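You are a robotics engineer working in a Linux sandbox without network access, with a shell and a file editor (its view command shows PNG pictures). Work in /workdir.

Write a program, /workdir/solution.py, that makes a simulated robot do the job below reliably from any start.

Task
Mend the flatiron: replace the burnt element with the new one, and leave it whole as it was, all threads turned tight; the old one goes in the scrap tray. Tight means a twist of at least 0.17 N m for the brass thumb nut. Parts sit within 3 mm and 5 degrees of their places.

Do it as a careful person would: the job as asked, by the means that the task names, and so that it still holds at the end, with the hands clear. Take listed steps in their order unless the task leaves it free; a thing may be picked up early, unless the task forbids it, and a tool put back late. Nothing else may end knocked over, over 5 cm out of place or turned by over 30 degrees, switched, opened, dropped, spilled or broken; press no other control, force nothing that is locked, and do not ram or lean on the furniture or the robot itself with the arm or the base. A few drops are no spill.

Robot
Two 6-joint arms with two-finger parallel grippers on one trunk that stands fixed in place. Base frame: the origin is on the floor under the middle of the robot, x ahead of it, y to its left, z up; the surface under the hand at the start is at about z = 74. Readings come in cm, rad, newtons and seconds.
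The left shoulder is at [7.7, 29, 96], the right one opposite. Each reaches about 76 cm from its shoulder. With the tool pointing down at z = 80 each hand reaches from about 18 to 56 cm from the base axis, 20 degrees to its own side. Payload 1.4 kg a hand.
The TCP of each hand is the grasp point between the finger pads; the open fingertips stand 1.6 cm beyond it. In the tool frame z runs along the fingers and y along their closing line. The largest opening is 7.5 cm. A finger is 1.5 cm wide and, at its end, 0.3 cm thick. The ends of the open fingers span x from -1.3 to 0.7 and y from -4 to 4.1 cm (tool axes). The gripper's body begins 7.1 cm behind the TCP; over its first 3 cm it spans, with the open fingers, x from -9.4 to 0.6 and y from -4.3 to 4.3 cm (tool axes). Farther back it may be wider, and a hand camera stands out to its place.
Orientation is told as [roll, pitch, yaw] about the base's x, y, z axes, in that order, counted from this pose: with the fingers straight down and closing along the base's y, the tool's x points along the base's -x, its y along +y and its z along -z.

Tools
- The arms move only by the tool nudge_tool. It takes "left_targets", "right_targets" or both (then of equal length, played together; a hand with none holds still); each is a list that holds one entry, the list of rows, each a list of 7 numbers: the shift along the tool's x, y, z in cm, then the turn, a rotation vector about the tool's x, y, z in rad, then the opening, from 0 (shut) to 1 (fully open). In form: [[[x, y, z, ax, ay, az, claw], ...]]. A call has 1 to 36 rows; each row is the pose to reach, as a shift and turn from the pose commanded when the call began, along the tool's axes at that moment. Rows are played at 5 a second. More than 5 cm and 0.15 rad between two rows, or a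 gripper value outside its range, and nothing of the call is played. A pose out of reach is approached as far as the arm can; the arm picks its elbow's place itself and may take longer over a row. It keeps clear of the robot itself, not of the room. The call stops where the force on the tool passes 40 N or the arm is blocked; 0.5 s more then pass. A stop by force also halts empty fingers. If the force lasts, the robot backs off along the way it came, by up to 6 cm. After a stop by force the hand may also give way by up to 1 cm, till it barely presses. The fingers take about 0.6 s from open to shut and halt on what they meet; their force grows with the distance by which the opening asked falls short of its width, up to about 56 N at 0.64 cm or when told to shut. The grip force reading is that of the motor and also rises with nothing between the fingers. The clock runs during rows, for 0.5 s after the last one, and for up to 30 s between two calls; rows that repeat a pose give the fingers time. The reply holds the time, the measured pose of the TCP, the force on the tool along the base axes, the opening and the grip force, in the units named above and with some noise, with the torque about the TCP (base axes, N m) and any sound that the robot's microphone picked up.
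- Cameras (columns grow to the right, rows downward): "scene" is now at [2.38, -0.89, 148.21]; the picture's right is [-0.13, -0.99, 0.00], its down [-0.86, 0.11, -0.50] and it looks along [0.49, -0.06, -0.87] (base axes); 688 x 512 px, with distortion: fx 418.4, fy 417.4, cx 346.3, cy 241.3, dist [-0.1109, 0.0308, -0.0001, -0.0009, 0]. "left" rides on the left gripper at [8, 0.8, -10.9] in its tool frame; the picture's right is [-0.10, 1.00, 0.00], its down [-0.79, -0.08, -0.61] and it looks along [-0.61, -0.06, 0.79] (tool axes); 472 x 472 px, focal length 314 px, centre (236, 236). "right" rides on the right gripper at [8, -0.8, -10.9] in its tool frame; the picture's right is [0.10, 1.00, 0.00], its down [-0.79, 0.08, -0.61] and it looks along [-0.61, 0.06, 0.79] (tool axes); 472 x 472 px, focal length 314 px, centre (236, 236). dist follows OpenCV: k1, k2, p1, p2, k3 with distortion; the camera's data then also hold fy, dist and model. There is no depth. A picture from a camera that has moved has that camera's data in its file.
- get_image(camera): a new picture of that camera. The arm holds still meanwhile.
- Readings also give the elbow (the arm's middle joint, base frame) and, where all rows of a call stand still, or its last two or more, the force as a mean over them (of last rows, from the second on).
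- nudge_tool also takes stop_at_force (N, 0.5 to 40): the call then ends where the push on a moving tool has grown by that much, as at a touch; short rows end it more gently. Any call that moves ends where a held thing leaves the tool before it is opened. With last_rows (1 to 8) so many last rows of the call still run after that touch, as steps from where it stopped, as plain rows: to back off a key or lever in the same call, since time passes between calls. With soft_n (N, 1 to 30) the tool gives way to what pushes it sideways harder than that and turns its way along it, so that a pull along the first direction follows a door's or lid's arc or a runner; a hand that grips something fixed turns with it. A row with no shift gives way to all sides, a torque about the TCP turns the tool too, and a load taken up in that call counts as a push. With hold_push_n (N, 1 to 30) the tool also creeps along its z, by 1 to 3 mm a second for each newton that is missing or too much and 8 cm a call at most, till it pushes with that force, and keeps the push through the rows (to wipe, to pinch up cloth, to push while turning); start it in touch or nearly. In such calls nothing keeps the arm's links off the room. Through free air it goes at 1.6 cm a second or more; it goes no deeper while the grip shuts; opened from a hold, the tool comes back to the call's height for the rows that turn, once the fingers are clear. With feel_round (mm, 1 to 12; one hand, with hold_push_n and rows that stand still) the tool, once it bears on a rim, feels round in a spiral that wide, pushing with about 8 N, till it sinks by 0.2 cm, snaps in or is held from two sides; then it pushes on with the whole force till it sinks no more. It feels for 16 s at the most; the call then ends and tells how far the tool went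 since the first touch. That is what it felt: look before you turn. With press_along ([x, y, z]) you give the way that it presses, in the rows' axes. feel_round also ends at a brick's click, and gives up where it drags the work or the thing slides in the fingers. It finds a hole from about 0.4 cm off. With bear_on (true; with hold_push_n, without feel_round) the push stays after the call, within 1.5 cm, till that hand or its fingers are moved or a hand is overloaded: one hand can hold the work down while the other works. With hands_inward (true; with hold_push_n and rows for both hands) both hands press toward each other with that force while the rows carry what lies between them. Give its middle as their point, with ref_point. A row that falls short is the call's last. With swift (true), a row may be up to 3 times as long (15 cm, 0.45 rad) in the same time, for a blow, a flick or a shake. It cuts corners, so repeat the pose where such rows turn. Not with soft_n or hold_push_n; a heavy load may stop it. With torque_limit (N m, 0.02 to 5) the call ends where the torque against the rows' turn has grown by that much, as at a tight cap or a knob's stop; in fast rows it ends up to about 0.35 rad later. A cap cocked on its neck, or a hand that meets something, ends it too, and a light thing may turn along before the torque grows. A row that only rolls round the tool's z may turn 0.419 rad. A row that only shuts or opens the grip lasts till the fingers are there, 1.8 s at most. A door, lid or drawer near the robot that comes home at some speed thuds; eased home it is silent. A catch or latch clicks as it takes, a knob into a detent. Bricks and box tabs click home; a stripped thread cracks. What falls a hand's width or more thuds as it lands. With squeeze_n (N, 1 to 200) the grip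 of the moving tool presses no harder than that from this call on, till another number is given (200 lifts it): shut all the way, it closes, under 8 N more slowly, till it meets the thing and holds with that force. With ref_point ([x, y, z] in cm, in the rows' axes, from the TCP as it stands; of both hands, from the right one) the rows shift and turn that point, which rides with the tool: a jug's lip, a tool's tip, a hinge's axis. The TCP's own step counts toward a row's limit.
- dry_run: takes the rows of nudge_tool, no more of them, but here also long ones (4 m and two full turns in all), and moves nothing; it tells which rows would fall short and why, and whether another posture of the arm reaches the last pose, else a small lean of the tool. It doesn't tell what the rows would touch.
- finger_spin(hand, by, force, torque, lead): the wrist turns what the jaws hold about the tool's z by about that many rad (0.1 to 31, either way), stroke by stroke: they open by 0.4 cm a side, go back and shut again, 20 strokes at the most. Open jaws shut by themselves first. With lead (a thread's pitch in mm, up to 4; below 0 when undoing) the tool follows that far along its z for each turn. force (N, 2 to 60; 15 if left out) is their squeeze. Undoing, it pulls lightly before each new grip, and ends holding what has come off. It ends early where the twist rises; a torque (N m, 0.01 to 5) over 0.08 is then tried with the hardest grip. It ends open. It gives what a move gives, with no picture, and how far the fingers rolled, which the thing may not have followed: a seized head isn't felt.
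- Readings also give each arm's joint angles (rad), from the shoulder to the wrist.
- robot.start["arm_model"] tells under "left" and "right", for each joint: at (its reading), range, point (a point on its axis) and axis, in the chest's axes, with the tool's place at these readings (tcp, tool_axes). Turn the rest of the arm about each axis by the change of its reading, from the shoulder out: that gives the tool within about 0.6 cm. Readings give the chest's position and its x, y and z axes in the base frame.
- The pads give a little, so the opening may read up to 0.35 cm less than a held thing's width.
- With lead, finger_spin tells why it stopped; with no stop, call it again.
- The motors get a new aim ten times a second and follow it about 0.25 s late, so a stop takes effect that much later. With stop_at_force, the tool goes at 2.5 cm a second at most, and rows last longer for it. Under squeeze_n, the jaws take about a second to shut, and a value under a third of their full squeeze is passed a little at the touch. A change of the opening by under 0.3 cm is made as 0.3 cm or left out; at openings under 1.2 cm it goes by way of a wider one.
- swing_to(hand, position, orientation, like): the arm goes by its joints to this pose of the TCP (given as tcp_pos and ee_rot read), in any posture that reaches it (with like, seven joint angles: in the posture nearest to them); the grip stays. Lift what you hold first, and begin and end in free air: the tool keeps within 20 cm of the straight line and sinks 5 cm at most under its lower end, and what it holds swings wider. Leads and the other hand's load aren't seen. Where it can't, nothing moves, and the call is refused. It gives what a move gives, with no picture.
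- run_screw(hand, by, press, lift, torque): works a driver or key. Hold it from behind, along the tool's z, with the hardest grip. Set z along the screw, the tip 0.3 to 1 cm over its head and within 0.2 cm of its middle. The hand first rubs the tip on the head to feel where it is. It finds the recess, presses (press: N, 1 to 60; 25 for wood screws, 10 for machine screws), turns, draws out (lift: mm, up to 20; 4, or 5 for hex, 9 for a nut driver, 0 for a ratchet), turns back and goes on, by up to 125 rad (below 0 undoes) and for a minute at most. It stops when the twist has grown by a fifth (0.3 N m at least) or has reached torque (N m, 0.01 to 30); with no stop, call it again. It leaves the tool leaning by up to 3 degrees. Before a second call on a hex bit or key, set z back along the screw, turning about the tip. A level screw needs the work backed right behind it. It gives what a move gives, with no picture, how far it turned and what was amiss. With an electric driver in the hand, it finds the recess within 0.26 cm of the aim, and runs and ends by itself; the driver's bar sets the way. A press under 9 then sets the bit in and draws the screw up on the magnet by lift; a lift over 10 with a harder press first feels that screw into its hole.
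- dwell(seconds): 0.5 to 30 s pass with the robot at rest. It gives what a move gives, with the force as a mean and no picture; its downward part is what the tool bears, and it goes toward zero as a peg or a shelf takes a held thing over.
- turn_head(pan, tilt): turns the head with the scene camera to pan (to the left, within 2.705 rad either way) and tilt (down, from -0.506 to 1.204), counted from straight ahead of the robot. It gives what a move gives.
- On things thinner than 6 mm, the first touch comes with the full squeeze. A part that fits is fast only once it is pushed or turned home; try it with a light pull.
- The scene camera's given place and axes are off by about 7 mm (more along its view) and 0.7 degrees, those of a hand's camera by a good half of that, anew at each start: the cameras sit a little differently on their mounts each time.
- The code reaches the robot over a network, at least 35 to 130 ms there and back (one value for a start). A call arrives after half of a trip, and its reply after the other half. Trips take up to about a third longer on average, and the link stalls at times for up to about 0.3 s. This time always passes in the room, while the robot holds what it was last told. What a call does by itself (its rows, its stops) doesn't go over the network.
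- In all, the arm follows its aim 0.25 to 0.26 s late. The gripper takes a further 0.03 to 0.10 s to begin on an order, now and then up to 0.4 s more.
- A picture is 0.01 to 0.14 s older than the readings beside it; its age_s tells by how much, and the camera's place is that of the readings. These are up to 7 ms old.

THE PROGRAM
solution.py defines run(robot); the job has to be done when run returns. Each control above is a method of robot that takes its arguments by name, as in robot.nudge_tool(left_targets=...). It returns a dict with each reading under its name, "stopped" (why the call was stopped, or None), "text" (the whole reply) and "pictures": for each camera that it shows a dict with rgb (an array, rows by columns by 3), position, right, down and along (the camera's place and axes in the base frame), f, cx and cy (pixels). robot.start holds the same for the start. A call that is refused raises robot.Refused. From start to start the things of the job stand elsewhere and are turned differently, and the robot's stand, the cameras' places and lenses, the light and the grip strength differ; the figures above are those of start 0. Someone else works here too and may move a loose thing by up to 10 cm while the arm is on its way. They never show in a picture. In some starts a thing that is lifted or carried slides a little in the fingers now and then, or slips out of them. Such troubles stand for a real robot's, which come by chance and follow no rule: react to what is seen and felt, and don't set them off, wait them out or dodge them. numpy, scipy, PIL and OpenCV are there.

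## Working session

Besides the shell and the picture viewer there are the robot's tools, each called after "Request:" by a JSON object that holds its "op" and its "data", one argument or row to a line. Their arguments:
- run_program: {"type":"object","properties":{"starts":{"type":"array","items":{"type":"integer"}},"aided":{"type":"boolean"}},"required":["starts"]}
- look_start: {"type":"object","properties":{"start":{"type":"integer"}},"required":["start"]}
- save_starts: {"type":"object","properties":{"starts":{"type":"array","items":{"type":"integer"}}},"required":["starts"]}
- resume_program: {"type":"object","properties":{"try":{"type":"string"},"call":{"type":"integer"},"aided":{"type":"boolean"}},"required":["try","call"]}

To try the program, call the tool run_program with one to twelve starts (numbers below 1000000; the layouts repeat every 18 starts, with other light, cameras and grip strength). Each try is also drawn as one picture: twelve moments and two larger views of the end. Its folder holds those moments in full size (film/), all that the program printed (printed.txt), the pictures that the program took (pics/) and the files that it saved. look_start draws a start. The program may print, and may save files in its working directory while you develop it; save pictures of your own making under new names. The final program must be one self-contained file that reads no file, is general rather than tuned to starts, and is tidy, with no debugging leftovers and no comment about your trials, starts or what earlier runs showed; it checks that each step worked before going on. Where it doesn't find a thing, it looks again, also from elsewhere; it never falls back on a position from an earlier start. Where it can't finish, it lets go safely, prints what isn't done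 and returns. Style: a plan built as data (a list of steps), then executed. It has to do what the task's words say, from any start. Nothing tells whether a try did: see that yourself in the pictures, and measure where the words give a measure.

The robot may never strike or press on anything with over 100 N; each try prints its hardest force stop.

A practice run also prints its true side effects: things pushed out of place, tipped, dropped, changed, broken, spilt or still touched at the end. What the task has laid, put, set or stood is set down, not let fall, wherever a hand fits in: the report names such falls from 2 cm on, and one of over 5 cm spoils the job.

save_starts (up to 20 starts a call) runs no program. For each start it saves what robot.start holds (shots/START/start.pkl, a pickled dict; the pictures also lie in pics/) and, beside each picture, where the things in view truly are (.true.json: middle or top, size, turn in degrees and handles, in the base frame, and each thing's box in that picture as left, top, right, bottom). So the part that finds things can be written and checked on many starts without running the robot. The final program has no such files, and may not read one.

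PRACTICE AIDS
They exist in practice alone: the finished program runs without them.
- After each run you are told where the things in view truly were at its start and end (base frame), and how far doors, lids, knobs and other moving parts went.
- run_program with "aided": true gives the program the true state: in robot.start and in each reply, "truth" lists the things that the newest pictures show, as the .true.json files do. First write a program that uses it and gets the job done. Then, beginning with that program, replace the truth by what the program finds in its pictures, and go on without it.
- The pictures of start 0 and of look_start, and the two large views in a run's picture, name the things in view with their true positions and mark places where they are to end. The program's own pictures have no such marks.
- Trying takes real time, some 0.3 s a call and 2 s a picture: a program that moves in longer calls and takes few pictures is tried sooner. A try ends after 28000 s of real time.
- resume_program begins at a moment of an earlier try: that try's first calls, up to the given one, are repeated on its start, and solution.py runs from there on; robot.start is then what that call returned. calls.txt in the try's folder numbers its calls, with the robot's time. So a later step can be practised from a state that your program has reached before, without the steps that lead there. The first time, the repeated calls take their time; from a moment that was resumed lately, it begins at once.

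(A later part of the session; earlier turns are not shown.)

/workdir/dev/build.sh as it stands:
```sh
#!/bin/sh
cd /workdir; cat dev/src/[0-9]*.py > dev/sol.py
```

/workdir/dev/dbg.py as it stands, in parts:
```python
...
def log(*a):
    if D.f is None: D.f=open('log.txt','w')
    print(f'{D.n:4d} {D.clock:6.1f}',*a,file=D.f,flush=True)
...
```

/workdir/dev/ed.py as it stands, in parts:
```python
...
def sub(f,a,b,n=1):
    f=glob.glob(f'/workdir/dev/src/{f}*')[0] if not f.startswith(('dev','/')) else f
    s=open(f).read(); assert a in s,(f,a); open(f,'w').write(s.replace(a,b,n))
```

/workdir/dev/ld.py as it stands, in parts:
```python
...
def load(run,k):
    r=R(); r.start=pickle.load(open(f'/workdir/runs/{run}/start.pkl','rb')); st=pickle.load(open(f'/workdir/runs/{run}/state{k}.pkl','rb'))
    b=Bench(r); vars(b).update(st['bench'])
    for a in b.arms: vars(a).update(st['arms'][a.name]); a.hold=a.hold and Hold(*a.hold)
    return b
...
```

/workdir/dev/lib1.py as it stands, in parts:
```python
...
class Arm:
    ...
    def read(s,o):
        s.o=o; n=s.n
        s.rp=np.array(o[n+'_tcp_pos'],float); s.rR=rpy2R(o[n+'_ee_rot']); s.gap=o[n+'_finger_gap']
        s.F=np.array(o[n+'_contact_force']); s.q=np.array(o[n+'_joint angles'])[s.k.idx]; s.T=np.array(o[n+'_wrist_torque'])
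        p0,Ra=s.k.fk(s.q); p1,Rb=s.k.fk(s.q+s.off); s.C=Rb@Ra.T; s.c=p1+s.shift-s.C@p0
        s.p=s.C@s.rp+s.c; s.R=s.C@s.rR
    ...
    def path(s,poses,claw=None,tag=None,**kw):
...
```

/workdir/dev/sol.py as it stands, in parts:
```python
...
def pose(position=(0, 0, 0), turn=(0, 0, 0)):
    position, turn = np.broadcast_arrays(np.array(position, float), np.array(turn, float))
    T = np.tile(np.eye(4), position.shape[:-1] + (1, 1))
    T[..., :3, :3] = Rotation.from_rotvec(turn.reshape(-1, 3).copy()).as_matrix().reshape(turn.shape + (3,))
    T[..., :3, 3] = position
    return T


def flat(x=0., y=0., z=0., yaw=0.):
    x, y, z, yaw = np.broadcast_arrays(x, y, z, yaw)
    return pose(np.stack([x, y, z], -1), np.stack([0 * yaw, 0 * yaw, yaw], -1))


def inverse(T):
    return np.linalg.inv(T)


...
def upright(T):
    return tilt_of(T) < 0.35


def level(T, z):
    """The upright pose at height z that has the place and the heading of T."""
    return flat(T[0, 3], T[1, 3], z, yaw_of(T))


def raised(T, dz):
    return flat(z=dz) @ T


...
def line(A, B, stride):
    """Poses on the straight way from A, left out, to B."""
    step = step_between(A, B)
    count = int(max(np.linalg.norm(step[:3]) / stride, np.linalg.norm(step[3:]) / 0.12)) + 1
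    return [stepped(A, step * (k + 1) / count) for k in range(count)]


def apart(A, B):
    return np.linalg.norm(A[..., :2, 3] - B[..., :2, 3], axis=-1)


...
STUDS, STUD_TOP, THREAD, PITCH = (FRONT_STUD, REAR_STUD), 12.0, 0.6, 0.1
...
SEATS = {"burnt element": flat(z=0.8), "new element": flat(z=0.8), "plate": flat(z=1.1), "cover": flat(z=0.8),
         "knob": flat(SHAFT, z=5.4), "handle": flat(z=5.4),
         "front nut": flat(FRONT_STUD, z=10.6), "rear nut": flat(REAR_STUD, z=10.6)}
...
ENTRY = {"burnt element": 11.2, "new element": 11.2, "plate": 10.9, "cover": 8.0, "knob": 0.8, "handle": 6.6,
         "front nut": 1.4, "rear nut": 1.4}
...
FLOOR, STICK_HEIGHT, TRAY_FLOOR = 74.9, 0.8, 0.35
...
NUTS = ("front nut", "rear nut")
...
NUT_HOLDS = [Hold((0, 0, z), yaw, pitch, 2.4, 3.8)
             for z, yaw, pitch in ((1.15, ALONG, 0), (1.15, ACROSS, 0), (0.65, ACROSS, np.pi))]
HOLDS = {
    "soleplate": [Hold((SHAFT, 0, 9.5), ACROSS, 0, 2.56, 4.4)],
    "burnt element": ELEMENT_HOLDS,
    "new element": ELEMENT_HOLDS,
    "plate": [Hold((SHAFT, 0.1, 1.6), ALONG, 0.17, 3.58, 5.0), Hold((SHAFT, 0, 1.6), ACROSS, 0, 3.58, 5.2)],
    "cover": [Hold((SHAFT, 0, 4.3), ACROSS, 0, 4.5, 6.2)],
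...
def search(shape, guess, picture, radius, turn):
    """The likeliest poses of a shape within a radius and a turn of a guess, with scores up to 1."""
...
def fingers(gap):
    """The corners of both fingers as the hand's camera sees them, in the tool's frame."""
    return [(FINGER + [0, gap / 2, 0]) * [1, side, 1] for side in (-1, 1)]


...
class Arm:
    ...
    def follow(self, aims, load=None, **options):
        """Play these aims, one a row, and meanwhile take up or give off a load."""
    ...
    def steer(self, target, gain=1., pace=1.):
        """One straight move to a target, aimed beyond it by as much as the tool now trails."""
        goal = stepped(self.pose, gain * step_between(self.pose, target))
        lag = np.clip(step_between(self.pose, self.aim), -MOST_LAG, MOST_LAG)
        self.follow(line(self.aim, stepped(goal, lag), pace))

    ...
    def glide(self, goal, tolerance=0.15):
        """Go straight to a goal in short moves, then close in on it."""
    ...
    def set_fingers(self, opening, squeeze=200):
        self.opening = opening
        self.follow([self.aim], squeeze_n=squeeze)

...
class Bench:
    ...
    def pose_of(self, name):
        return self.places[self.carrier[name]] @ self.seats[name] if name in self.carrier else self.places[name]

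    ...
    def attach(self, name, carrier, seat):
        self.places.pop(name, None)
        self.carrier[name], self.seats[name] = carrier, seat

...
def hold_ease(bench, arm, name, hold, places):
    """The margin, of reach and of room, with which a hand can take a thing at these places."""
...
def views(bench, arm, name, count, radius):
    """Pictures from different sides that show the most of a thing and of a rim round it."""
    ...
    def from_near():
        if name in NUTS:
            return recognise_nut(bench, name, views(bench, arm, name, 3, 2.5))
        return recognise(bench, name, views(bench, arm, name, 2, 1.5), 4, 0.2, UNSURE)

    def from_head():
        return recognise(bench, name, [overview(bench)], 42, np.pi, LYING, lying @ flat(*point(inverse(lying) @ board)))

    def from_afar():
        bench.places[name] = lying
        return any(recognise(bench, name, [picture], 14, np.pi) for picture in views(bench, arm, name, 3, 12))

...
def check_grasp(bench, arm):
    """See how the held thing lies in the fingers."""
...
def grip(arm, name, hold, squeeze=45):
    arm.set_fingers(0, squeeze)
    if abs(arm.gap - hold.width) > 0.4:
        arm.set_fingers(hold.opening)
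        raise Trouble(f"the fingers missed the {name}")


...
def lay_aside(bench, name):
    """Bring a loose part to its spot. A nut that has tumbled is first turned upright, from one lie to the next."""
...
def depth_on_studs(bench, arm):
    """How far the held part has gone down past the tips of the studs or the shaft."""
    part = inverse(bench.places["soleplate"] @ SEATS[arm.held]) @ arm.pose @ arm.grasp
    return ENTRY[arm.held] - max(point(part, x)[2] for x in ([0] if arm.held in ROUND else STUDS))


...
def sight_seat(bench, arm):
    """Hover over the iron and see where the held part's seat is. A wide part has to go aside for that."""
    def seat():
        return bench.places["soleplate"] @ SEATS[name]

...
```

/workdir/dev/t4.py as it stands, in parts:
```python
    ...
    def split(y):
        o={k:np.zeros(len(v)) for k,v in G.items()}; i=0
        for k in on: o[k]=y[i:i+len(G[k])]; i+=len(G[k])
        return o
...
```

```bash
cd /workdir; cat dev/dbg.py; cat dev/taps.py; cat dev/lg.sh; cat dev/mk.py; ls runs | tail -42 | tr '\n' ' '
```

```text
# ================= dev layer =================
import pickle, time, base64, traceback, sys
np.set_printoptions(precision=2, suppress=True, linewidth=250)
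class D: n=0; t0=time.time(); clock=0; pic=0; truth=[]; f=None; recs=[]; bench=None; step=''
def log(*a):
    if D.f is None: D.f=open('log.txt','w')
    print(f'{D.n:4d} {D.clock:6.1f}',*a,file=D.f,flush=True)
def pp(T): return f'[{T[0,3]:.2f} {T[1,3]:.2f} {T[2,3]:.2f} y{np.degrees(yaw_of(T)):.1f} t{np.degrees(T[:2,2]).round(1)}]'
def ss(s): return f'{s[:3]}{np.degrees(s[3:]).round(1)}'
def tlog(*names):
    for t in D.truth or []:
        if not names or any(n.split()[-1] in t['name'] for n in names):
            if 'leaflet' not in t['name']: log('      T',t['name'],t.get('centre'),t['yaw'],t.get('tilt'),t.get('foot_top_z'))
class Proxy:
    def __init__(s,r): s.r=r; s.start=r.start; s.Refused=r.Refused
    def __getattr__(s,k):
        def call(**kw):
            D.n+=1; o=getattr(s.r,k)(**kw); D.clock=o.get('clock',D.clock); D.truth=o.get('truth')
            x=[l for l in o['text'].split('\n') if l and not l.startswith(('clock','left','right','chest','head','truth'))]
            if x and k!='get_image': log('   TEXT',x)
            return o
        return call
def overlay(tag,pictures,items):
    ims=[]
    for P in pictures[:3]:
        s=1.5; im=cv2.resize((255*(P.rgb/255)**.7).astype(np.uint8)[...,::-1],None,fx=s,fy=s)
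        for shape,T in items:
            p=apply(T,contour(shape,point(inverse(T)@P.eye))[0])
            if len(p):
                for a in (P.project(p[P.shows(p)])+.5)*s-.5: cv2.circle(im,tuple((a*16).astype(int)),14,(0,255,0),-1,cv2.LINE_AA,4)
        ims.append(im[::-1,::-1] if im.shape[0]==im.shape[1] else im)
    D.pic+=1; nm=f'o{D.n:04d}_{tag.replace(" ","_")}'; cv2.imwrite(nm+'.jpg',np.hstack(ims),[1,80]); return nm
def state(b): return dict(bench={k:v for k,v in vars(b).items() if k not in('robot','arms','left','right')},arms={a.name:{k:(tuple(v) if isinstance(v,Hold) else v) for k,v in vars(a).items() if k!='robot'} for a in b.arms},n=D.n)
def wrapf(owner,name):
    def deco(g):
        f=getattr(owner,name) if owner else globals()[name]
        w=lambda *a,**k:g(f,*a,**k)
        setattr(owner,name,w) if owner else globals().__setitem__(name,w)
    return deco
@wrapf(Arm,'follow')
def _(f,a,aims,**k):
    try: f(a,aims,**k)
    finally: log('  ',a.name[0],'/'.join(x.name for x in traceback.extract_stack()[-9:-2] if x.name[0] not in '_<')[-38:],len(aims),pp(a.pose),'lag',ss(step_between(a.aim,a.pose)),'F',a.reply[a.name+'_contact_force'],'tw',a.twist,'g',a.gap,a.reply[a.name+'_gripper_force'])
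@wrapf(Arm,'photograph')
def _(f,a):
    P=f(a); P.n=D.n; b=D.bench
    with open('shots.pkl','ab') as o: pickle.dump(dict(n=D.n,arm=a.name,step=D.step,eye=P.eye,tool=P.tool,gap=a.gap,f=P.focal[0],held=a.held,grasp=a.grasp,places=b.places,carrier=b.carrier,seats=b.seats,truth=D.truth),o)
    return P
@wrapf(None,'fit')
def _(f,*a,**k): o=f(*a,**k); D.recs.append(o); return o
@wrapf(None,'search')
def _(f,*a,**k): o=f(*a,**k); D.scores=[s for s,_ in o]; return o
@wrapf(None,'recognise')
def _(f,b,name,pics,*a,**k):
    D.recs=[]; old=b.places.get(name,np.eye(4)); t=time.process_time(); ok=f(b,name,pics,*a,**k); T=D.recs[-1][0]
    log('SEE',name,ok,pp(T),'d',ss(step_between(old,T)),'score',np.array(D.scores),'share',np.array([r[1] for r in D.recs]),'view',np.array([r[2] for r in D.recs]),f'{time.process_time()-t:.1f}s',overlay('see '+name,pics,[(b.shape(name),T)])); tlog(name); return ok
@wrapf(None,'check_grasp')
def _(f,b,a):
    D.recs=[]; old=a.grasp; P=f(b,a)
    log('GRASP',a.held,'d',ss(step_between(old,a.grasp)),'nom',ss(step_between(inverse(a.hold.tool),a.grasp)),'share',np.array([r[1] for r in D.recs]),pp(a.pose@a.grasp),overlay('grasp '+a.held,[P],[(b.shape(a.held),P.tool@a.grasp)])); tlog(a.held); return P
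@wrapf(None,'sits')
def _(f,b,name,pics):
    ok=f(b,name,pics); c=b.carrier[name]; T,q,v=D.recs[-1]
    log('SITS',name,ok,ss(step_between(b.places[c]@b.seats[name],T@b.seats[name])),round(q,2),round(v,2),overlay('sits '+name,pics,[(b.shape(c,name),T)])); tlog(name,'soleplate'); return ok
@wrapf(None,'depth_on_studs')
def _(f,b,a):
    d=f(b,a)
    if getattr(D,'dn',0)!=D.n: D.dn=D.n; log('DEPTH',a.held,round(d,2),pp(inverse(b.places['soleplate']@SEATS[a.held])@a.pose@a.grasp)); tlog(a.held,'soleplate')
    return d
@wrapf(None,'lower')
def _(f,a,place,*x):
    try: return f(a,place,*x)
    finally: log('LOWER',a.held,pp(inverse(place)@a.pose@a.grasp)); tlog(a.held,'soleplate')
@wrapf(None,'wind_back')
def _(f,b,name,*x):
    o=f(b,name,*x); log('WIND',name,round(turns_out(b,name),2),pp(b.places['soleplate']),np.array(D.recs[-1][1:])); tlog(name,'soleplate'); return o
@wrapf(None,'turn_tight')
def _(f,b,name):
    tlog(name); o=f(b,name); log('TIGHT',name,o); tlog(name,'soleplate'); return o
@wrapf(None,'recover')
def _(f,b,*x):
    log('RECOVER'); tlog(); D.fails=getattr(D,'fails',0)+1
    if D.fails>MAXFAIL: raise KeyboardInterrupt
    return f(b,*x)
@wrapf(Trouble,'__init__')
def _(f,s,*a): f(s,*a); log('TROUBLE',*a)
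@wrapf(None,'carry_out')
def _(f,b,title,*x):
    D.bench=b; D.step=title; k=TITLES.index(title); log('STEP',k,title,int(time.time()-D.t0)); pickle.dump(state(b),open(f'state{k}.pkl','wb'))
    if k==STOP: raise KeyboardInterrupt
    if k==5: log('SPOTS',{n:pp(T) for n,T in b.spots.items()},[np.degrees(a.offsets) for a in b.arms])
    return f(b,title,*x)
TITLES=[s[0] for s in PLAN]+["let go safely"]
@wrapf(None,'run')
def _(f,robot):
    r=Proxy(robot)
    if RESUME:
        k,st,start=pickle.loads(base64.b64decode(RESUME)); r.start=start; D.n=st['n']; del PLAN[:k]
        for c in start['pictures'].values(): c['rgb']=np.zeros(c['rgb'],np.uint8)
        @wrapf(Bench,'__init__')
        def _(g,b,robot):
            g(b,robot); vars(b).update(st['bench'])
            for a in b.arms: vars(a).update(st['arms'][a.name]); a.hold=a.hold and Hold(*a.hold)
    else: pickle.dump(robot.start,open('start.pkl','wb'))
    try: f(r)
    except KeyboardInterrupt: print('dev stop at',D.step)
    except Exception: log(traceback.format_exc()); print('CRASH',D.step,traceback.format_exc()[-300:])
    import resource; log('END',int(time.time()-D.t0),resource.getrusage(0).ru_maxrss//1000,'MB cpu',int(time.process_time()))
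@wrapf(None,'sight_shaft')
def _(f,seat,P):
    T=f(seat,P); log('SHAFT',point(inverse(seat)@T),np.array([r[1]*r[2] for r in D.recs[-9:]]),overlay('shaft',[P],[([Prism(disc(0,0,.3),.8,.8)],T)])); tlog('thermostat','knob','soleplate'); return T
@wrapf(None,'recognise_nut')
def _(f,b,name,pics):
    D.recs=[]; ok=f(b,name,pics); R=D.recs[:50*len(pics)]; sh=np.array([r[1] for r in R]).reshape(50,-1); ti=np.degrees([tilt_of(r[0]) for r in R[::len(pics)]]); k=sh.mean(1).argmax(); T=b.places[name] if ok else R[k*len(pics)][0]
    log('NUT',name,ok,point(T,z=.81),'tilt',ti[k].round(),sh[k],'other',sh.mean(1)[abs(ti-ti[k])>25].max().round(2),overlay('nut',pics,[(NUT,T)])); tlog(name); return ok
@wrapf(None,'element_clings')
def _(f,*a): o=f(*a); log('CLINGS',o,D.recs[-1][1]); return o
@wrapf(None,'take')
def _(f,b,a,name,hold): log('TAKE',a.name,name,round(hold.yaw,1),round(hold.pitch,2),round(float(hold_ease(b,a,name,hold,b.pose_of(name))),1)); return f(b,a,name,hold)
import sys,re
for run in sys.argv[1:]:
    out=[];cur=None
    L=open(f'/workdir/runs/{run}/log.txt').read().split('\n')
    for i,l in enumerate(L):
        w=l.split()
        if len(w)<3: continue
        if w[2]=='STEP': cur=None
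        if 'tap_on/steer' in l:
            pass
        if w[2]=='DEPTH':
            m=re.search(r'DEPTH (.*?) (-?[\d.]+) \[(\S+) (\S+) \S+ y(\S+)',l)
            nm=m.group(1)
            if nm!=cur: out.append('\n   '+nm[:7]+'@'+w[0]+':'); cur=nm
            wig=any('jiggle' in x for x in L[i-6:i] if x.split()[0]==str(int(w[0])-1))
            out.append(('w' if wig else ' ')+f'({float(m.group(3))*10:.1f},{float(m.group(4))*10:.1f})'+('+' if float(m.group(2))>.45 else ''))
        if w[2]=='TROUBLE': out.append(' !T')
    print(run,''.join(out))
#!/bin/sh
# lg.sh run from to [width]
awk -v a=$2 -v b=$3 '$1>=a && $1<=b' /workdir/runs/$1/log.txt | sed -E 's/^ *([0-9]+) +[0-9.]+ +/\1 /; s/^([0-9]+ [rl]) [a-z_\/]*\/([a-z_]+\/[a-z_]+) /\1 \2 /; s/ +/ /g; s/\[ /[/g; s/ \]/]/g; s/ o[0-9]{4}_.*//' | cut -c1-${4:-190}
# python dev/mk.py [stop=K] [fail=N] [resume=run:step]  -> solution.py with dev layer
import sys,os,pickle,base64
o=dict(a.split('=') for a in sys.argv[1:]); os.system('sh /workdir/dev/build.sh'); R=None
if 'resume' in o:
    run,k=o['resume'].split(':'); st=pickle.load(open(f'runs/{run}/state{k}.pkl','rb')); start=pickle.load(open(f'runs/{o.get("base",run)}/start.pkl','rb'))
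    for c in start['pictures'].values(): c['rgb']=c['rgb'].shape
    R=base64.b64encode(pickle.dumps((int(k),st,start))); print('resume call',st['n'])
open('solution.py','w').write(open('dev/sol.py').read()+f'\nSTOP={o.get("stop")}; MAXFAIL={o.get("fail",99)}; RESUME={R}\n'+open('dev/dbg.py').read()+(open(o['extra']).read() if 'extra' in o else ''))
018_start0 018_start1 018_start10 018_start14 018_start2 018_start3 018_start4 018_start5 018_start6 018_start7 018_start8 018_start9 019_start0 019_start1 019_start14 019_start17 019_start2 019_start3 019_start4 019_start7 019_start8 019_start9 020_start41 020_start42 020_start44 020_start46 020_start47 020_start48 020_start49 020_start50 020_start51 020_start52 021_start54 021_start55 021_start56 021_start57 021_start61 021_start62 021_start67 021_start68 021_start69 021_start71 
```

```bash
cd /workdir; grep -n -E "STEP|DEPTH rear nut|TROUBLE" runs/021_start67/log.txt | tail -24 | cut -c1-150; n=$(grep "DEPTH rear nut" runs/021_start67/log.txt | tail -1 | awk '{print $1}'); sh dev/lg.sh 021_start67 $((n-8)) $((n+10)) 230
```

```text
126: 124  168.8 STEP 6 undo the front nut 322
244: 201  286.3 STEP 7 undo the rear nut 697
363: 279  405.6 STEP 8 take off the handle 1077
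394: 302  434.1 STEP 9 take off the knob 1139
425: 325  459.1 STEP 10 take off the cover 1183
459: 351  488.9 STEP 11 take off the plate 1246
499: 380  523.3 STEP 12 take off the burnt element 1345
500: 380  523.3 STEP 13 put on the new element 1345
569: 426  574.5 STEP 14 free the plate 1430
590: 444  595.5 STEP 15 put on the plate 1473
659: 491  642.7 STEP 16 put on the cover 1600
724: 539  697.5 STEP 17 put on the knob 1733
811: 586  741.5 STEP 18 put on the handle 1843
860: 617  771.7 STEP 19 tighten the rear nut 1907
889: 634  795.0 DEPTH rear nut 0.52 [-0.02 -0.26 0.88 y0.2 t[-0.   0.1]]
903: 641  805.3 TROUBLE the fingers missed the rear nut
927: 653  827.8 TROUBLE the fingers missed the rear nut
951: 665  850.3 TROUBLE the fingers missed the rear nut
975: 677  872.9 TROUBLE the fingers missed the rear nut
999: 689  895.5 TROUBLE the fingers missed the rear nut
1023: 701  918.1 TROUBLE the fingers missed the rear nut
1047: 713  940.8 TROUBLE the fingers missed the rear nut
1071: 725  963.3 TROUBLE the fingers missed the rear nut
1072: 725  963.3 STEP 26 let go safely 2200
626 r glide/steer 2 [23.63 -30.92 78.24 y87.4 t[-0.6 0.5]] lag [-0.25 0.04 -0.21][-0. 0.4 0.] F [0.0, 0.3, -0.2] tw 0.0 g 2.37 41.7
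627 r glide/steer 2 [23.95 -30.94 79.69 y87.6 t[-0.1 0.6]] lag [-0.13 0.06 -0.22][0.2 0.2 0.3] F [1.0, 0.1, -2.1] tw 0.02 g 2.37 41.3
628 GRASP rear nut d [-0.16 0.05 -0.01][-0. -0.1 0.] nom [-0.05 0.05 -0.11][-0.1 -0.2 -0.3] share [0.69 0.69 0.49 0.46 0.65 0.56 0.69 0.66 0.28 0.46 0.62 0.5 0.22 0.23 0.22 0.21 0.21 0.27] [23.85 -30.89 77.62 y177.8 t[-0.1 -0.5]]
628 T brass thumb nut [25.4, -30.4, 78.7] -159.0 0 [77.9, 79.5]
628 T brass thumb nut [38.0, -32.1, 75.7] -83.0 0 [74.9, 76.5]
629 r travel/swing 16 [32.43 -10.26 92.63 y176.1 t[-0.1 0.4]] lag [0.08 -0.22 0.02][0.2 -0. -0.5] F [-2.1, -1.3, -0.1] tw -0.02 g 2.37 41.3
630 GRASP rear nut d [-0.01 -0.01 -0.01][-0. -0.1 0.] nom [-0.06 0.05 -0.12][-0.1 -0.3 -0.3] share [0.86] [32.33 -10.17 90.62 y-93.5 t[-0.1 -0.6]]
630 T brass thumb nut [33.3, -9.9, 91.8] -70.0 1 [91.0, 92.7]
630 T brass thumb nut [38.0, -32.1, 75.7] -83.0 0 [74.9, 76.5]
630 SEE soleplate True [32.00 -15.55 74.90 y-93.0 t[-0. -0.3]] d [-0.1 0.07 -0.06][0.1 0. 0.1] score [0.64 0.57 0.53] share [0.91 0.9 0.46 0.91 0.9] view [1. 1. 1. 1. 1.] 0.5s
630 T soleplate [33.2, -15.3, 80.9] -93.0 0 [74.9, 86.9]
631 r glide/steer 2 [32.45 -10.03 91.18 y176.5 t[0.2 0.4]] lag [0.12 -0.11 0.21][0.3 -0.4 -0.3] F [0.2, 0.9, 0.9] tw -0.02 g 2.37 41.4
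632 r glide/steer 2 [32.25 -10.02 89.33 y176.8 t[-0.4 0.1]] lag [0.13 -0.15 0.18][0.2 -0.3 -0.2] F [0.1, 0.7, 0.0] tw 0.0 g 2.37 41.7
633 r dab/steer 4 [32.13 -9.92 88.48 y176.8 t[-0.4 0.1]] lag [0.01 -0.08 0.61][0. -0.2 -0.1] F [-0.6, -0.1, 5.0] tw -0.05 g 2.37 41.1
634 GRASP rear nut d [0.02 0.01 -0.01][-0. 0. -0.] nom [-0.04 0.05 -0.13][-0.1 -0.3 -0.3] share [0.54 0.57 0.52 0.49 0.56 0.52 0.24 0.19 0.27 0.49 0.55 0.52 0.33 0.33 0.36 0.32 0.33 0.43] [32.03 -9.90 86.41 y-92.9 t[0.1 -0.3]]
634 T brass thumb nut [33.0, -9.6, 87.7] -69.0 0 [86.9, 88.5]
634 T brass thumb nut [38.0, -32.1, 75.7] -83.0 0 [74.9, 76.5]
634 DEPTH rear nut 0.52 [-0.02 -0.26 0.88 y0.2 t[-0. 0.1]]
634 T soleplate [33.2, -15.3, 80.9] -93.0 0 [74.9, 86.9]
634 T brass thumb nut [33.0, -9.6, 87.7] -69.0 0 [86.9, 88.5]
634 T brass thumb nut [38.0, -32.1, 75.7] -83.0 0 [74.9, 76.5]
635 r grip/set_fingers 1 [32.12 -9.92 88.49 y176.8 t[-0.1 0.3]] lag [0.01 -0.08 0.61][0.2 -0.4 -0.1] F [-1.1, -0.2, 3.0] tw -0.02 g 2.43 15.0
636 r stroke/turn_wrist 3 [32.30 -9.93 88.53 y120.4 t[-0.1 0.4]] lag [0.01 0.01 0.27][0. 0.1 0.6] F [0.8, -0.4, 3.4] tw 0.03 g 2.43 14.4
637 r wind_back/set_fingers 1 [32.23 -9.97 88.37 y120.1 t[-0.2 0.3]] lag [-0.06 -0.03 0.11][-0. 0.2 0.3] F [0.7, -0.3, 0.6] tw 0.03 g 3.81 0.2
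638 r wind_back/turn_wrist 10 [32.31 -10.05 88.18 y-45.9 t[-0.2 0.1]] lag [0.02 -0.11 -0.09][-0.2 0.2 -0.6] F [0.0, 0.7, 1.0] tw -0.02 g 3.81 0.0
639 WIND rear nut 5.84 [32.03 -15.51 74.90 y-93.3 t[-0. -0.3]] [0.76 0.82]
639 T soleplate [33.2, -15.3, 80.9] -93.0 0 [74.9, 86.9]
639 T brass thumb nut [42.2, 3.1, 76.1] -138.0 90 [74.6, 77.6]
639 T brass thumb nut [38.0, -32.1, 75.7] -83.0 0 [74.9, 76.5]
640 r grip/set_fingers 1 [32.25 -9.92 88.21 y-45.2 t[-0.1 0.6]] lag [-0.04 0.02 -0.06][0.2 0.1 0.2] F [0.2, -0.8, -0.3] tw -0.04 g 0.54 13.3
641 r grip/set_fingers 1 [32.25 -9.92 88.21 y-45.2 t[-0.1 0.6]] lag [-0.04 0.02 -0.06][0.2 0.1 0.1] F [0.3, 0.2, 0.2] tw -0.01 g 3.84 0.0
641 TROUBLE the fingers missed the rear nut
641 RECOVER
641 T soleplate [33.2, -15.3, 80.9] -93.0 0 [74.9, 86.9]
641 T new element [33.1, -15.2, 76.6] -93.0 0 [75.7, 77.6]
641 T chrome cover [33.2, -15.2, 78.0] -93.0 0 [75.7, 80.3]
641 T red heat knob [33.3, -14.3, 80.9] -93.0 0 [80.3, 81.6]
641 T black iron handle [33.3, -14.1, 82.9] -93.0 0 [80.3, 85.5]
641 T brass thumb nut [42.2, 3.1, 76.1] -138.0 90 [74.6, 77.6]
641 T brass thumb nut [38.0, -32.1, 75.7] -83.0 0 [74.9, 76.5]
641 T burnt element [29.4, 8.7, 75.8] -118.0 0 [74.9, 76.8]
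641 T scrap None -91.0 None None
641 T iron repair board [37.5, -13.8, 74.8] -91.0 0 [74.0, 75.7]
641 T scrap tray [47.3, 15.0, 76.3] -91.0 0 [74.9, 77.7]
642 r withdraw/travel 2 [32.08 -10.10 90.51 y-45.3 t[-0.4 0.3]] lag [-0.21 -0.16 -0.4][-0. 0.4 0.1] F [0.2, 1.1, 0.1] tw 0.02 g 3.84 0.0
643 r travel/swing 24 [26.97 -41.82 99.89 y152.0 t[8.9 -4.4]] lag [-0.03 0.18 -0.11][0.1 -0.3 0.7] F [-0.8, 0.1, -0.3] tw 0.04 g 3.84 0.1
```

```bash
cd /workdir; cat > dev/depths.py <<'E'
import sys,re,glob,numpy as np
# per part: depth read vs truth
rows=[]
for f in sorted(glob.glob('/workdir/runs/0[12][019]_start*/log.txt')):
    if not re.search('019|020|021',f): continue
    L=open(f).read().split('\n')
    for i,l in enumerate(L):
        m=re.search(r'DEPTH (.*?) (-?[\d.]+) \[(\S+) (\S+) (\S+) y',l)
        if not m: continue
        nm=m.group(1); d=float(m.group(2))
        T=[x for x in L[i+1:i+5] if ' T ' in x and x.split()[0]==l.split()[0]]
        lag=None
        for x in L[i::-1]:
            k=re.search(r' r \S+ \d+ \[(\S+) (\S+) (\S+) .*lag \[\s*(\S+)\s+(\S+)\s+([^\s\]]+)\s*\]',x)
            if k: lag=float(k.group(6)); z=float(k.group(3)); break
        rows.append((f.split('/')[-2],l.split()[0],nm,d,lag,z,T))
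import pickle; pickle.dump(rows,open('/tmp/rows.pkl','wb'))
for r in rows:
    if 'nut' in r[2]: print(r[:6],[re.sub(r'^.* T ','',t) for t in r[6]]); 
E
python dev/depths.py | head -8 | cut -c1-400
```

```text
('019_start0', '893', 'front nut', 0.7, 0.17, 88.51) ['soleplate [28.7, -39.2, 80.9] -86.0 0 [74.9, 86.9]', 'brass thumb nut [37.9, 4.2, 75.7] -22.0 0 [74.9, 76.5]', 'brass thumb nut [28.9, -43.0, 87.0] 17.0 1 [86.2, 87.9]']
('019_start0', '997', 'rear nut', 0.79, 0.19, 88.35) ['soleplate [28.7, -39.3, 80.9] -87.0 0 [74.9, 86.9]', 'brass thumb nut [28.4, -33.7, 86.9] -10.0 0 [86.1, 87.7]', 'brass thumb nut [28.9, -43.0, 86.3] -2.0 0 [85.5, 87.1]']
('019_start1', '677', 'front nut', 0.75, 0.35, 88.0) ['soleplate [30.7, -32.4, 80.9] -96.0 0 [74.9, 86.9]', 'brass thumb nut [50.2, -24.9, 75.7] -143.0 0 [74.9, 76.5]', 'brass thumb nut [30.4, -36.1, 87.0] -23.0 0 [86.1, 87.8]']
('019_start1', '781', 'rear nut', -0.06, 1.08, 88.84) ['soleplate [30.6, -32.4, 80.9] -96.0 0 [74.9, 86.9]', 'brass thumb nut [31.4, -27.0, 87.7] -51.0 1 [86.9, 88.5]', 'brass thumb nut [30.2, -36.2, 86.3] -42.0 0 [85.5, 87.1]']
('019_start1', '783', 'rear nut', -0.03, 1.06, 88.81) ['soleplate [30.6, -32.4, 80.9] -96.0 0 [74.9, 86.9]', 'brass thumb nut [31.4, -27.1, 87.7] -52.0 1 [86.9, 88.5]', 'brass thumb nut [30.2, -36.2, 86.3] -42.0 0 [85.5, 87.1]']
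('019_start1', '790', 'rear nut', 0.77, 0.3, 88.02) ['soleplate [30.6, -32.4, 80.9] -96.0 0 [74.9, 86.9]', 'brass thumb nut [31.2, -26.9, 86.9] -51.0 0 [86.1, 87.7]', 'brass thumb nut [30.2, -36.2, 86.3] -42.0 0 [85.5, 87.1]']
('019_start17', '744', 'front nut', 0.85, 0.22, 88.17) ['soleplate [39.0, -23.8, 80.9] -115.0 0 [74.9, 86.9]', 'brass thumb nut [51.9, -13.2, 75.7] 40.0 0 [74.9, 76.5]', 'brass thumb nut [37.4, -27.2, 86.9] -80.0 0 [86.1, 87.7]']
('019_start17', '850', 'rear nut', 0.71, 0.42, 88.63) ['soleplate [39.0, -23.8, 80.9] -115.0 0 [74.9, 86.9]', 'brass thumb nut [41.4, -18.7, 86.9] -100.0 0 [86.1, 87.7]', 'brass thumb nut [37.4, -27.2, 86.3] -101.0 0 [85.5, 87.1]']Traceback (most recent call last):
  File "/workdir/dev/depths.py", line 19, in <module>
    if 'nut' in r[2]: print(r[:6],[re.sub(r'^.* T ','',t) for t in r[6]]);
                      ~~~~~^^^^^^^^^^^^^^^^^^^^^^^^^^^^^^^^^^^^^^^^^^^^^^
BrokenPipeError: [Errno 32] Broken pipe
```

```bash
cd /workdir; python dev/depths.py > /dev/null; cat > /tmp/a.py <<'E'
import pickle,re,numpy as np
rows=pickle.load(open('/tmp/rows.pkl','rb'))
key={'new element':('new element',86.9),'plate':('plate',86.9),'cover':('cover',83.7),'knob':('knob',81.1),'handle':('handle',86.9),'front nut':('nut',86.9),'rear nut':('nut',86.9)}
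import collections
D=collections.defaultdict(list)
for run,n,nm,d,lag,z,T in rows:
    k,tip=key[nm]
    f=[float(re.search(r'\[([\d.]+), [\d.]+\]\s*$',t).group(1)) for t in T if k in t and 'soleplate' not in t and 'burnt' not in t and t.strip().endswith(']')]
    if not f: continue
    td=tip-max(f)
    D[k].append((d,td,lag,run,n))
for k,v in D.items():
    on=[x for x in v if x[1]>.4]; off=[x for x in v if x[1]<=.4]
    e=np.array([x[0]-x[1] for x in v])
    print(k,len(on),len(off),'err',e.mean().round(2),e.std().round(2),e.min().round(2),e.max().round(2))
    print('  on depth',np.sort([x[0] for x in on])[[0,1,2,len(on)//2,-1]],'lag',np.sort([x[2] for x in on])[[0,len(on)//2,-3,-2,-1]])
    if off: print('  off depth',np.sort([x[0] for x in off])[[0,len(off)//2,-3,-2,-1]],'lag',np.sort([x[2] for x in off])[[0,1,2,len(off)//2,-1]], [x[3:] for x in off if x[0]>.25])
E
python /tmp/a.py; grep -E "SEE soleplate|SEE rear nut|SEE front nut|STEP|GRASP rear|LOWER" runs/021_start67/log.txt | cut -c1-120 | awk '$1<300 || $1>600' | head -50
```

```text
new element 32 7 err -0.31 0.24 -1.17 -0.07
  on depth [-0.11  0.24  0.34  0.69  1.01] lag [0.07 0.32 0.52 0.55 1.19]
  off depth [-0.17 -0.08 -0.07 -0.05 -0.05] lag [0.79 0.79 0.82 0.88 1.01] []
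plate 34 37 err -0.02 0.08 -0.16 0.28
  on depth [0.41 0.49 0.52 0.78 2.08] lag [-0.18  0.07  1.19  1.23  1.25]
  off depth [-0.05  0.03  0.2   0.21  0.22] lag [0.36 0.39 0.44 0.69 0.96] []
cover 30 10 err -0.18 0.14 -0.72 0.05
  on depth [0.29 0.41 0.43 0.74 1.1 ] lag [-0.06  0.22  0.32  0.41  0.48]
  off depth [-0.34 -0.19 -0.11 -0.11 -0.1 ] lag [0.79 0.85 0.99 1.03 1.37] []
knob 28 152 err -0.13 0.07 -0.27 0.03
  on depth [0.43 0.53 0.57 0.68 0.83] lag [0.04 0.35 0.59 0.66 0.68]
  off depth [-0.37 -0.07  0.    0.09  0.1 ] lag [-0.19  0.73  0.74  1.06  1.29] []
handle 27 16 err -0.08 0.08 -0.24 0.1
  on depth [0.53 0.57 0.57 0.76 1.06] lag [0.04 0.19 0.31 0.31 0.35]
  off depth [-0.17  0.    0.05  0.1   0.21] lag [0.55 0.68 0.74 0.84 1.01] []
nut 69 106 err -0.01 0.2 -0.48 0.52
  on depth [0.09 0.19 0.21 0.68 1.01] lag [-0.03  0.23  0.85  0.85  0.87]
  off depth [-0.28  0.03  0.45  0.45  0.52] lag [0.29 0.32 0.34 0.83 1.37] [('020_start47', '627'), ('020_start50', '661'), ('020_start50', '663'), ('020_start50', '671'), ('020_start50', '673'), ('020_start50', '681'), ('020_start50', '683'), ('020_start50', '689'), ('020_start50', '691'), ('020_start50', '698'), ('020_start50', '700'), ('020_start50', '709'), ('020_start50', '711'), ('020_start50', '720'), ('020_start50', '722'), ('021_start56', '1085'), ('021_start56', '1087'), ('021_start67', '634')]
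   0    0.0 STEP 0 clear the head's view 0
   4    6.9 STEP 1 find the things 8
   5    6.9 SEE soleplate True [38.59 -9.11 74.91 y-104.3 t[ 0. -0.]] d [38.59 -9.11 74.91][  -0.     0.  -104.3] score 
   5    6.9 STEP 2 calibrate the arms 22
  80   96.0 STEP 3 measure the things 168
  86  115.2 SEE soleplate True [37.20 -8.92 74.41 y-104.5 t[ 0.8 -0.2]] d [-1.39  0.18 -0.51][ 0.1  0.8 -0.1] score [0.7
  88  119.3 SEE soleplate True [37.12 -8.93 74.91 y-104.1 t[ 0. -0.]] d [-0.08 -0.01  0.5 ][-0.2 -0.8  0.4] score [0.59 
  94  127.9 STEP 4 share out the board 203
  94  127.9 STEP 5 bring the iron within reach 207
  97  138.2 SEE soleplate True [37.20 -8.91 74.90 y-104.3 t[-0. -0.]] d [ 0.    0.01 -0.  ][ 0.  -0.   0.2] score [0.75 
 111  153.5 LOWER soleplate [0.07 0.17 0.11 y-0.2 t[-0.2 -0.2]]
 118  160.4 SEE soleplate True [32.40 -15.56 74.93 y-92.4 t[0.  0.1]] d [-0.02  0.11 -0.02][0.  0.1 0.1] score [0.63 0.5
 124  168.8 SEE soleplate True [32.39 -15.56 74.88 y-92.4 t[0.1 0.2]] d [-0.01 -0.01 -0.05][-0.1  0.   0. ] score [0.73 
 124  168.8 STEP 6 undo the front nut 322
 127  173.7 SEE soleplate True [32.37 -15.60 74.93 y-92.5 t[-0.1  0.2]] d [-0.02 -0.04  0.05][ 0.  -0.2 -0.1] score [0.4
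 197  281.9 LOWER front nut [0.10 -0.02 0.08 y-0.1 t[0.1 0.2]]
 201  286.3 STEP 7 undo the rear nut 697
 204  289.5 SEE soleplate True [32.11 -15.61 74.89 y-93.7 t[-0.1  0.1]] d [ 0.    0.11 -0.04][ 0.1 -0.   0. ] score [0.5
 271  397.2 GRASP rear nut d [-0.18  0.03 -0.01][ 0. -0.  0.] nom [-0.18  0.03 -0.01][ 0. -0.  0.] share [0.83] [23.69 -
 275  401.5 LOWER rear nut [-0.03 -0.01 -0.37 y0.2 t[-0.2  0.3]]
 279  405.6 STEP 8 take off the handle 1077
 282  412.2 SEE soleplate True [32.01 -15.62 74.96 y-92.6 t[0.2 0.1]] d [-0.02  0.1   0.07][-0.   0.3  0.2] score [0.67 
 298  430.1 LOWER handle [-0.02 0.02 0.03 y-0.1 t[-0.1 -0. ]]
 610  766.0 LOWER handle [-0.00 0.05 -0.07 y0.2 t[-0.1 -0. ]]
 617  771.7 SEE soleplate True [32.09 -15.62 74.95 y-93.1 t[-0.  -0.2]] d [-0.06  0.02  0.02][0.  0.2 0.2] score [0.65 0
 617  771.7 STEP 19 tighten the rear nut 1907
 620  779.2 SEE rear nut True [23.85 -30.84 74.66 y177.7 t[ 0.2 -0.4]] d [-0.07 -0.11  0.01][-0. -0. -0.] score [0.78 0.
 628  786.6 GRASP rear nut d [-0.16  0.05 -0.01][-0.  -0.1  0. ] nom [-0.05  0.05 -0.11][-0.1 -0.2 -0.3] share [0.69 0.6
 630  790.9 GRASP rear nut d [-0.01 -0.01 -0.01][-0.  -0.1  0. ] nom [-0.06  0.05 -0.12][-0.1 -0.3 -0.3] share [0.86] [3
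 630  790.9 SEE soleplate True [32.00 -15.55 74.90 y-93.0 t[-0.  -0.3]] d [-0.1   0.07 -0.06][0.1 0.  0.1] score [0.64 0
 634  795.0 GRASP rear nut d [ 0.02  0.01 -0.01][-0.  0. -0.] nom [-0.04  0.05 -0.13][-0.1 -0.3 -0.3] share [0.54 0.57 0
 648  819.4 SEE soleplate True [32.08 -15.49 74.87 y-93.2 t[-0.1 -0.3]] d [ 0.05  0.01 -0.03][-0.1 -0.1  0.1] score [0.5
 660  842.0 SEE soleplate True [32.08 -15.49 74.88 y-93.3 t[-0.2 -0.3]] d [-0.    0.    0.01][-0.  -0.1 -0.1] score [0.5
 672  864.5 SEE soleplate True [32.10 -15.50 74.89 y-93.3 t[-0.2 -0.3]] d [ 0.03 -0.    0.01][-0. -0. -0.] score [0.54 0
 684  887.0 SEE soleplate True [32.11 -15.49 74.87 y-93.3 t[-0.2 -0.3]] d [ 0.01  0.01 -0.02][ 0. -0. -0.] score [0.54 0
 696  909.6 SEE soleplate True [32.11 -15.49 74.92 y-93.3 t[-0.2 -0.3]] d [-0.   -0.    0.04][-0. -0. -0.] score [0.53 0
 708  932.2 SEE soleplate True [32.11 -15.49 74.90 y-93.3 t[-0.2 -0.2]] d [ 0.01  0.   -0.01][-0.  0.  0.] score [0.55 0
 720  955.0 SEE soleplate True [32.12 -15.49 74.87 y-93.3 t[-0.2 -0.2]] d [ 0.01 -0.   -0.03][-0.  0. -0.] score [0.53 0
 725  963.3 STEP 26 let go safely 2200
```

```bash
cd /workdir; cat > /tmp/b.py <<'E'
import re,glob,numpy as np
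np.set_printoptions(precision=2,suppress=True)
R=[]
for f in sorted(glob.glob('/workdir/runs/0[12][019]_start*/log.txt')):
    if not re.search('019|020|021',f): continue
    L=open(f).read().split('\n'); lagat={}; step=''; err={}; fin={}; trouble=set(); low={}
    for i,l in enumerate(L):
        if ' STEP ' in l: step=l
        nm='front nut' if 'front nut' in step else 'rear nut' if 'rear nut' in step else None
        if not nm: continue
        if 'TROUBLE' in l: trouble.add(nm)
        k=re.search(r'grip/set_fingers \d+ \[(\S+) (\S+) (\S+) .*lag \[\s*(\S+)\s+(\S+)\s+([^\s\]]+)\s*\]',l)
        if k and 'undo' in step: lagat[nm]=float(k.group(6))
        m=re.search(r'LOWER \S+ nut \[\S+ \S+ (\S+)',l)
        if m: low[nm]=float(m.group(1))
        m=re.search(r'DEPTH (.*?) (-?[\d.]+) \[(\S+) (\S+) (\S+) y',l)
        if m:
            T=[x for x in L[i+1:i+5] if ' T brass' in x and x.split()[0]==l.split()[0]]
            td=86.9-max(float(re.search(r'\[([\d.]+), [\d.]+\]\s*$',t).group(1)) for t in T)
            err.setdefault(nm,[]).append(float(m.group(2))-td)
            if td>.4: fin[nm]=(float(m.group(3)),float(m.group(4)))
    for nm in fin:
        if nm in trouble or ('021' in f and nm=='front nut'): t=1
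        else: t=0
        R.append((lagat[nm],low.get(nm,0),np.mean(err[nm]),*fin[nm],len(err[nm]),t))
R=np.array(R); G=R[R[:,-1]==0]
print(G[np.argsort(G[:,2])][:,:6]); print(np.corrcoef(G[:,:5].T)); print(np.polyfit(G[:,0],G[:,2],1),np.polyfit(G[:,2],G[:,4],1),G.std(0))
print(R[R[:,-1]==1][:,2:6])
E
python /tmp/b.py
```

```text
[[-0.03 -0.18 -0.18  0.1  -0.09  3.  ]
 [ 0.1   0.4  -0.17 -0.02 -0.03  3.  ]
 [-0.01  0.15 -0.12  0.04 -0.01  3.  ]
 [ 0.04 -0.07 -0.11  0.03  0.06  8.  ]
 [-0.14  0.15 -0.09  0.01 -0.18  1.  ]
 [ 0.03  0.15 -0.09  0.08  0.05  1.  ]
 [-0.02 -0.06 -0.05  0.    0.02  1.  ]
 [ 0.17  0.19 -0.05  0.05 -0.06  2.  ]
 [ 0.07 -0.07 -0.04 -0.09 -0.08  3.  ]
 [-0.03 -0.01 -0.02 -0.04 -0.06  1.  ]
 [-0.1   0.26 -0.02 -0.06  0.03  1.  ]
 [-0.07  0.19 -0.02  0.03 -0.    1.  ]
 [ 0.04  0.1  -0.02  0.07  0.    3.  ]
 [-0.03 -0.1  -0.01 -0.02 -0.02  1.  ]
 [-0.03 -0.1  -0.01 -0.06 -0.05  7.  ]
 [-0.1  -0.16 -0.01 -0.08 -0.02  2.  ]
 [-0.04 -0.02 -0.   -0.06 -0.01  1.  ]
 [ 0.04 -0.03 -0.    0.08 -0.    1.  ]
 [-0.07  0.04 -0.    0.06 -0.02  1.  ]
 [ 0.02 -0.15  0.01  0.09  0.08  2.  ]
 [-0.07 -0.07  0.02 -0.03 -0.06  3.  ]
 [ 0.08  0.13  0.02 -0.07  0.01  1.  ]
 [-0.23 -0.21  0.03 -0.03 -0.01  2.  ]
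 [-0.    0.04  0.04  0.04 -0.1   1.  ]
 [-0.01 -0.04  0.05  0.08 -0.01  1.  ]
 [ 0.05 -0.11  0.05  0.06  0.11  1.  ]
 [-0.05  0.01  0.06  0.01  0.06  3.  ]
 [-0.02 -0.1   0.07  0.01  0.01  1.  ]
 [-0.07 -0.11  0.07 -0.07 -0.03  1.  ]
 [ 0.04  0.1   0.07 -0.    0.07  1.  ]
 [-0.08 -0.23  0.07 -0.   -0.05  5.  ]
 [-0.01  0.01  0.09  0.05  0.12  4.  ]
 [-0.08  0.24  0.1   0.03  0.05  2.  ]
 [-0.09  0.09  0.13  0.    0.09  3.  ]
 [ 0.15  0.18  0.13 -0.04  0.08  1.  ]
 [-0.07 -0.17  0.17 -0.09  0.08  1.  ]
 [-0.16 -0.14  0.23 -0.07 -0.01  5.  ]
 [-0.   -0.11  0.36 -0.07  0.19 15.  ]]
[[ 1.    0.37 -0.2   0.23  0.17]
 [ 0.37  1.   -0.29  0.14 -0.02]
 [-0.2  -0.29  1.   -0.37  0.57]
 [ 0.23  0.14 -0.37  1.    0.01]
 [ 0.17 -0.02  0.57  0.01  1.  ]]
[-0.26  0.02] [ 0.39 -0.  ] [0.08 0.15 0.1  0.06 0.07 2.65 0.  ]
[[-0.24 -0.02 -0.1  20.  ]
 [ 0.06 -0.08 -0.13 20.  ]
 [ 0.03 -0.01  0.01  1.  ]
 [ 0.09 -0.01  0.07  1.  ]
 [-0.36 -0.1  -0.63 18.  ]
 [-0.1  -0.02  0.    1.  ]
 [ 0.05 -0.    0.1   3.  ]
 [ 0.26 -0.07  0.13  3.  ]
 [-0.02 -0.04 -0.09  3.  ]
 [ 0.05  0.01 -0.06  1.  ]
 [ 0.21  0.04  0.1   1.  ]
 [ 0.11 -0.02  0.04  1.  ]
 [-0.08  0.03  0.01  1.  ]
 [-0.    0.08 -0.04  3.  ]]
```

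```bash
cd /workdir; cat dev/ed.py; cat > /tmp/e.py <<'E'
import sys; sys.path.insert(0,'/workdir/dev')
from ed import sub
sub('50','''    def shape(self, name, only=None):''','''    def on_iron(self, name, place, within=1.5):
        """Whether a part at this place is in or above its seat."""
        return name in SEATS and apart(place, self.places["soleplate"] @ SEATS[name]) < within

    def shape(self, name, only=None):''')
sub('60','''    if not (from_near() or from_head() and from_near() or from_afar() and from_near()):
        raise''','''    if not (from_near() or from_head() and from_near() or from_afar() and from_near()):
        bench.places[name] = last
        raise''')
sub('60','''    board, lying = bench.places["board"], level(bench.places[name], FLOOR)''','''    board, last, lying = bench.places["board"], bench.places[name], level(bench.places[name], FLOOR)''')
sub('60','''    """A part that slips over the studs falls into its seat; else it lies on the board."""
    lying = bench.places[name]
    if name in SEATS and apart(lying, bench.places["soleplate"] @ SEATS[name]) < 3:
        pictures = views(bench, arm, "soleplate", 2, 1.5)
        bench.attach(name, "soleplate", raised(SEATS[name], THREAD * (name in NUTS)))''','''    """A part that is lost over the studs may be in its seat; else it lies on the board."""
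    lying = bench.pose_of(name)
    if bench.on_iron(name, lying, 3):
        pictures = views(bench, arm, "soleplate", 2, 1.5)
        bench.attach(name, "soleplate", raised(SEATS[name], np.clip((bench.seats[name] - SEATS[name])[2, 3], 0, THREAD)))''')
sub('70','''def grip(arm, name, hold, squeeze=45):
    arm.set_fingers(0, squeeze)
    if abs(arm.gap - hold.width) > 0.4:
        arm.set_fingers(hold.opening)
''','''def grip(bench, arm, name, hold, squeeze):
    arm.set_fingers(0, squeeze)
    if abs(arm.gap - hold.width) > 0.4:
        arm.set_fingers(hold.opening)
        bench.lost = arm, name
''')
sub('70','''if bench.carrier.get(name) == "soleplate" else 3.''','''if bench.on_iron(name, bench.pose_of(name)) else 3.''')
sub('70','''    grip(arm, name, hold, 200 if''','''    grip(bench, arm, name, hold, 200 if''')
sub('70','''    grip(bench.right, name, NUT_HOLDS[0], squeeze)''','''    grip(bench, bench.right, name, NUT_HOLDS[0], squeeze)''')
sub('70','''    grip(arm, name, NUT_HOLDS[0], 200)''','''    grip(bench, arm, name, NUT_HOLDS[0], 200)''')
sub('70','''def dab(bench, arm, seat):''','''def feel_tip(bench, arm, seat):
    """Rest a held nut on the stud with the wall of its bore. That tells how deep it lies in the fingers."""
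    target = seat @ flat(z=ENTRY[arm.held]) @ inverse(arm.grasp) @ flat(y=0.42)
    arm.glide(raised(target, 0.7), 0.1)
    hover = arm.aim
    for _ in range(3):
        arm.steer(raised(target, arm.pose[2, 3] - target[2, 3] - 1 + max(arm.pressure, 0)), pace=0.35)
        if arm.pressure > 0.55:
            break
    arm.grasp = flat(z=-depth_on_studs(bench, arm)) @ arm.grasp
    arm.follow(line(arm.aim, raised(hover, 0.4), 1.))
    check_grasp(bench, arm)


def dab(bench, arm, seat):''')
sub('70','''    arm, hold = bench.right, HOLDS[name][0]
    if hold_ease(bench, arm, name, hold, bench.places[name]) < -0.1 or not upright(bench.places[name]):
        lay_aside''','''    arm, hold, place = bench.right, HOLDS[name][0], bench.places[name]
    if not (bench.on_iron(name, place) or upright(place) and hold_ease(bench, arm, name, hold, place) > -0.1):
        lay_aside''')
sub('70','''        seat, odds = sight_seat(bench, arm), np.sqrt(odds)
''','''        seat, odds = sight_seat(bench, arm), np.sqrt(odds)
        if name in NUTS:
            feel_tip(bench, arm, seat)
''')
sub('80','''    if name not in bench.carrier:
        return lay_aside(bench, name)''','''    if not bench.on_iron(name, bench.pose_of(name)):
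        return lay_aside(bench, name)''')
sub('80','''        if name in SEATS and apart(arm.pose @ arm.grasp, bench.places["soleplate"] @ SEATS[name]) < 1.5:''','''        if bench.on_iron(name, arm.pose @ arm.grasp):''')
E
python /tmp/e.py; grep -h CLINGS runs/021*/log.txt | awk '{print $4,substr($5,1,4)}' | tr '\n' ' '; echo; grep -E "STEP|TROUBLE|TAKE|LOWER" runs/021_start68/log.txt | sed -n '/STEP 20/,/STEP 21/p' | cut -c1-130
```

```text
import glob
def sub(f,a,b,n=1):
    f=glob.glob(f'/workdir/dev/src/{f}*')[0] if not f.startswith(('dev','/')) else f
    s=open(f).read(); assert a in s,(f,a); open(f,'w').write(s.replace(a,b,n))
True 0.77 True 0.78 True 0.65 True 0.78 True 0.73 True 0.83 True 0.73 True 0.85 True 0.73 True 0.84 
 725  911.8 STEP 20 scrap the burnt element 2346
 731  917.9 TAKE right burnt element 1.6 -0.36 2.5
 747  938.3 LOWER burnt element [-0.09 0.09 0.41 y0.3 t[ 0.1 -0. ]]
 753  943.1 TAKE right burnt element 0.0 -0.86 0.3
 786 1004.4 TROUBLE the burnt element doesn't come to rest in its place
 786 1004.4 LOWER burnt element [0.71 -0.09 1.67 y0.4 t[-1.2  0.9]]
 793 1013.0 LOWER burnt element [0.06 0.23 -0.04 y0.1 t[ 0.1 -0.2]]
 806 1030.5 TAKE right burnt element 0.0 -0.86 0.2
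 839 1093.5 TROUBLE the burnt element doesn't come to rest in its place
 839 1093.5 LOWER burnt element [0.82 -0.05 2.02 y0.2 t[-2.3  0.7]]
 846 1101.5 LOWER burnt element [-0.10 0.38 0.31 y0.8 t[0.1 0.1]]
 859 1117.7 TAKE right burnt element 0.0 -0.86 0.4
 880 1141.0 LOWER burnt element [0.35 -0.29 0.04 y-0.1 t[-1.1  0.4]]
 892 1151.9 STEP 21 lay the nut over 2907
```

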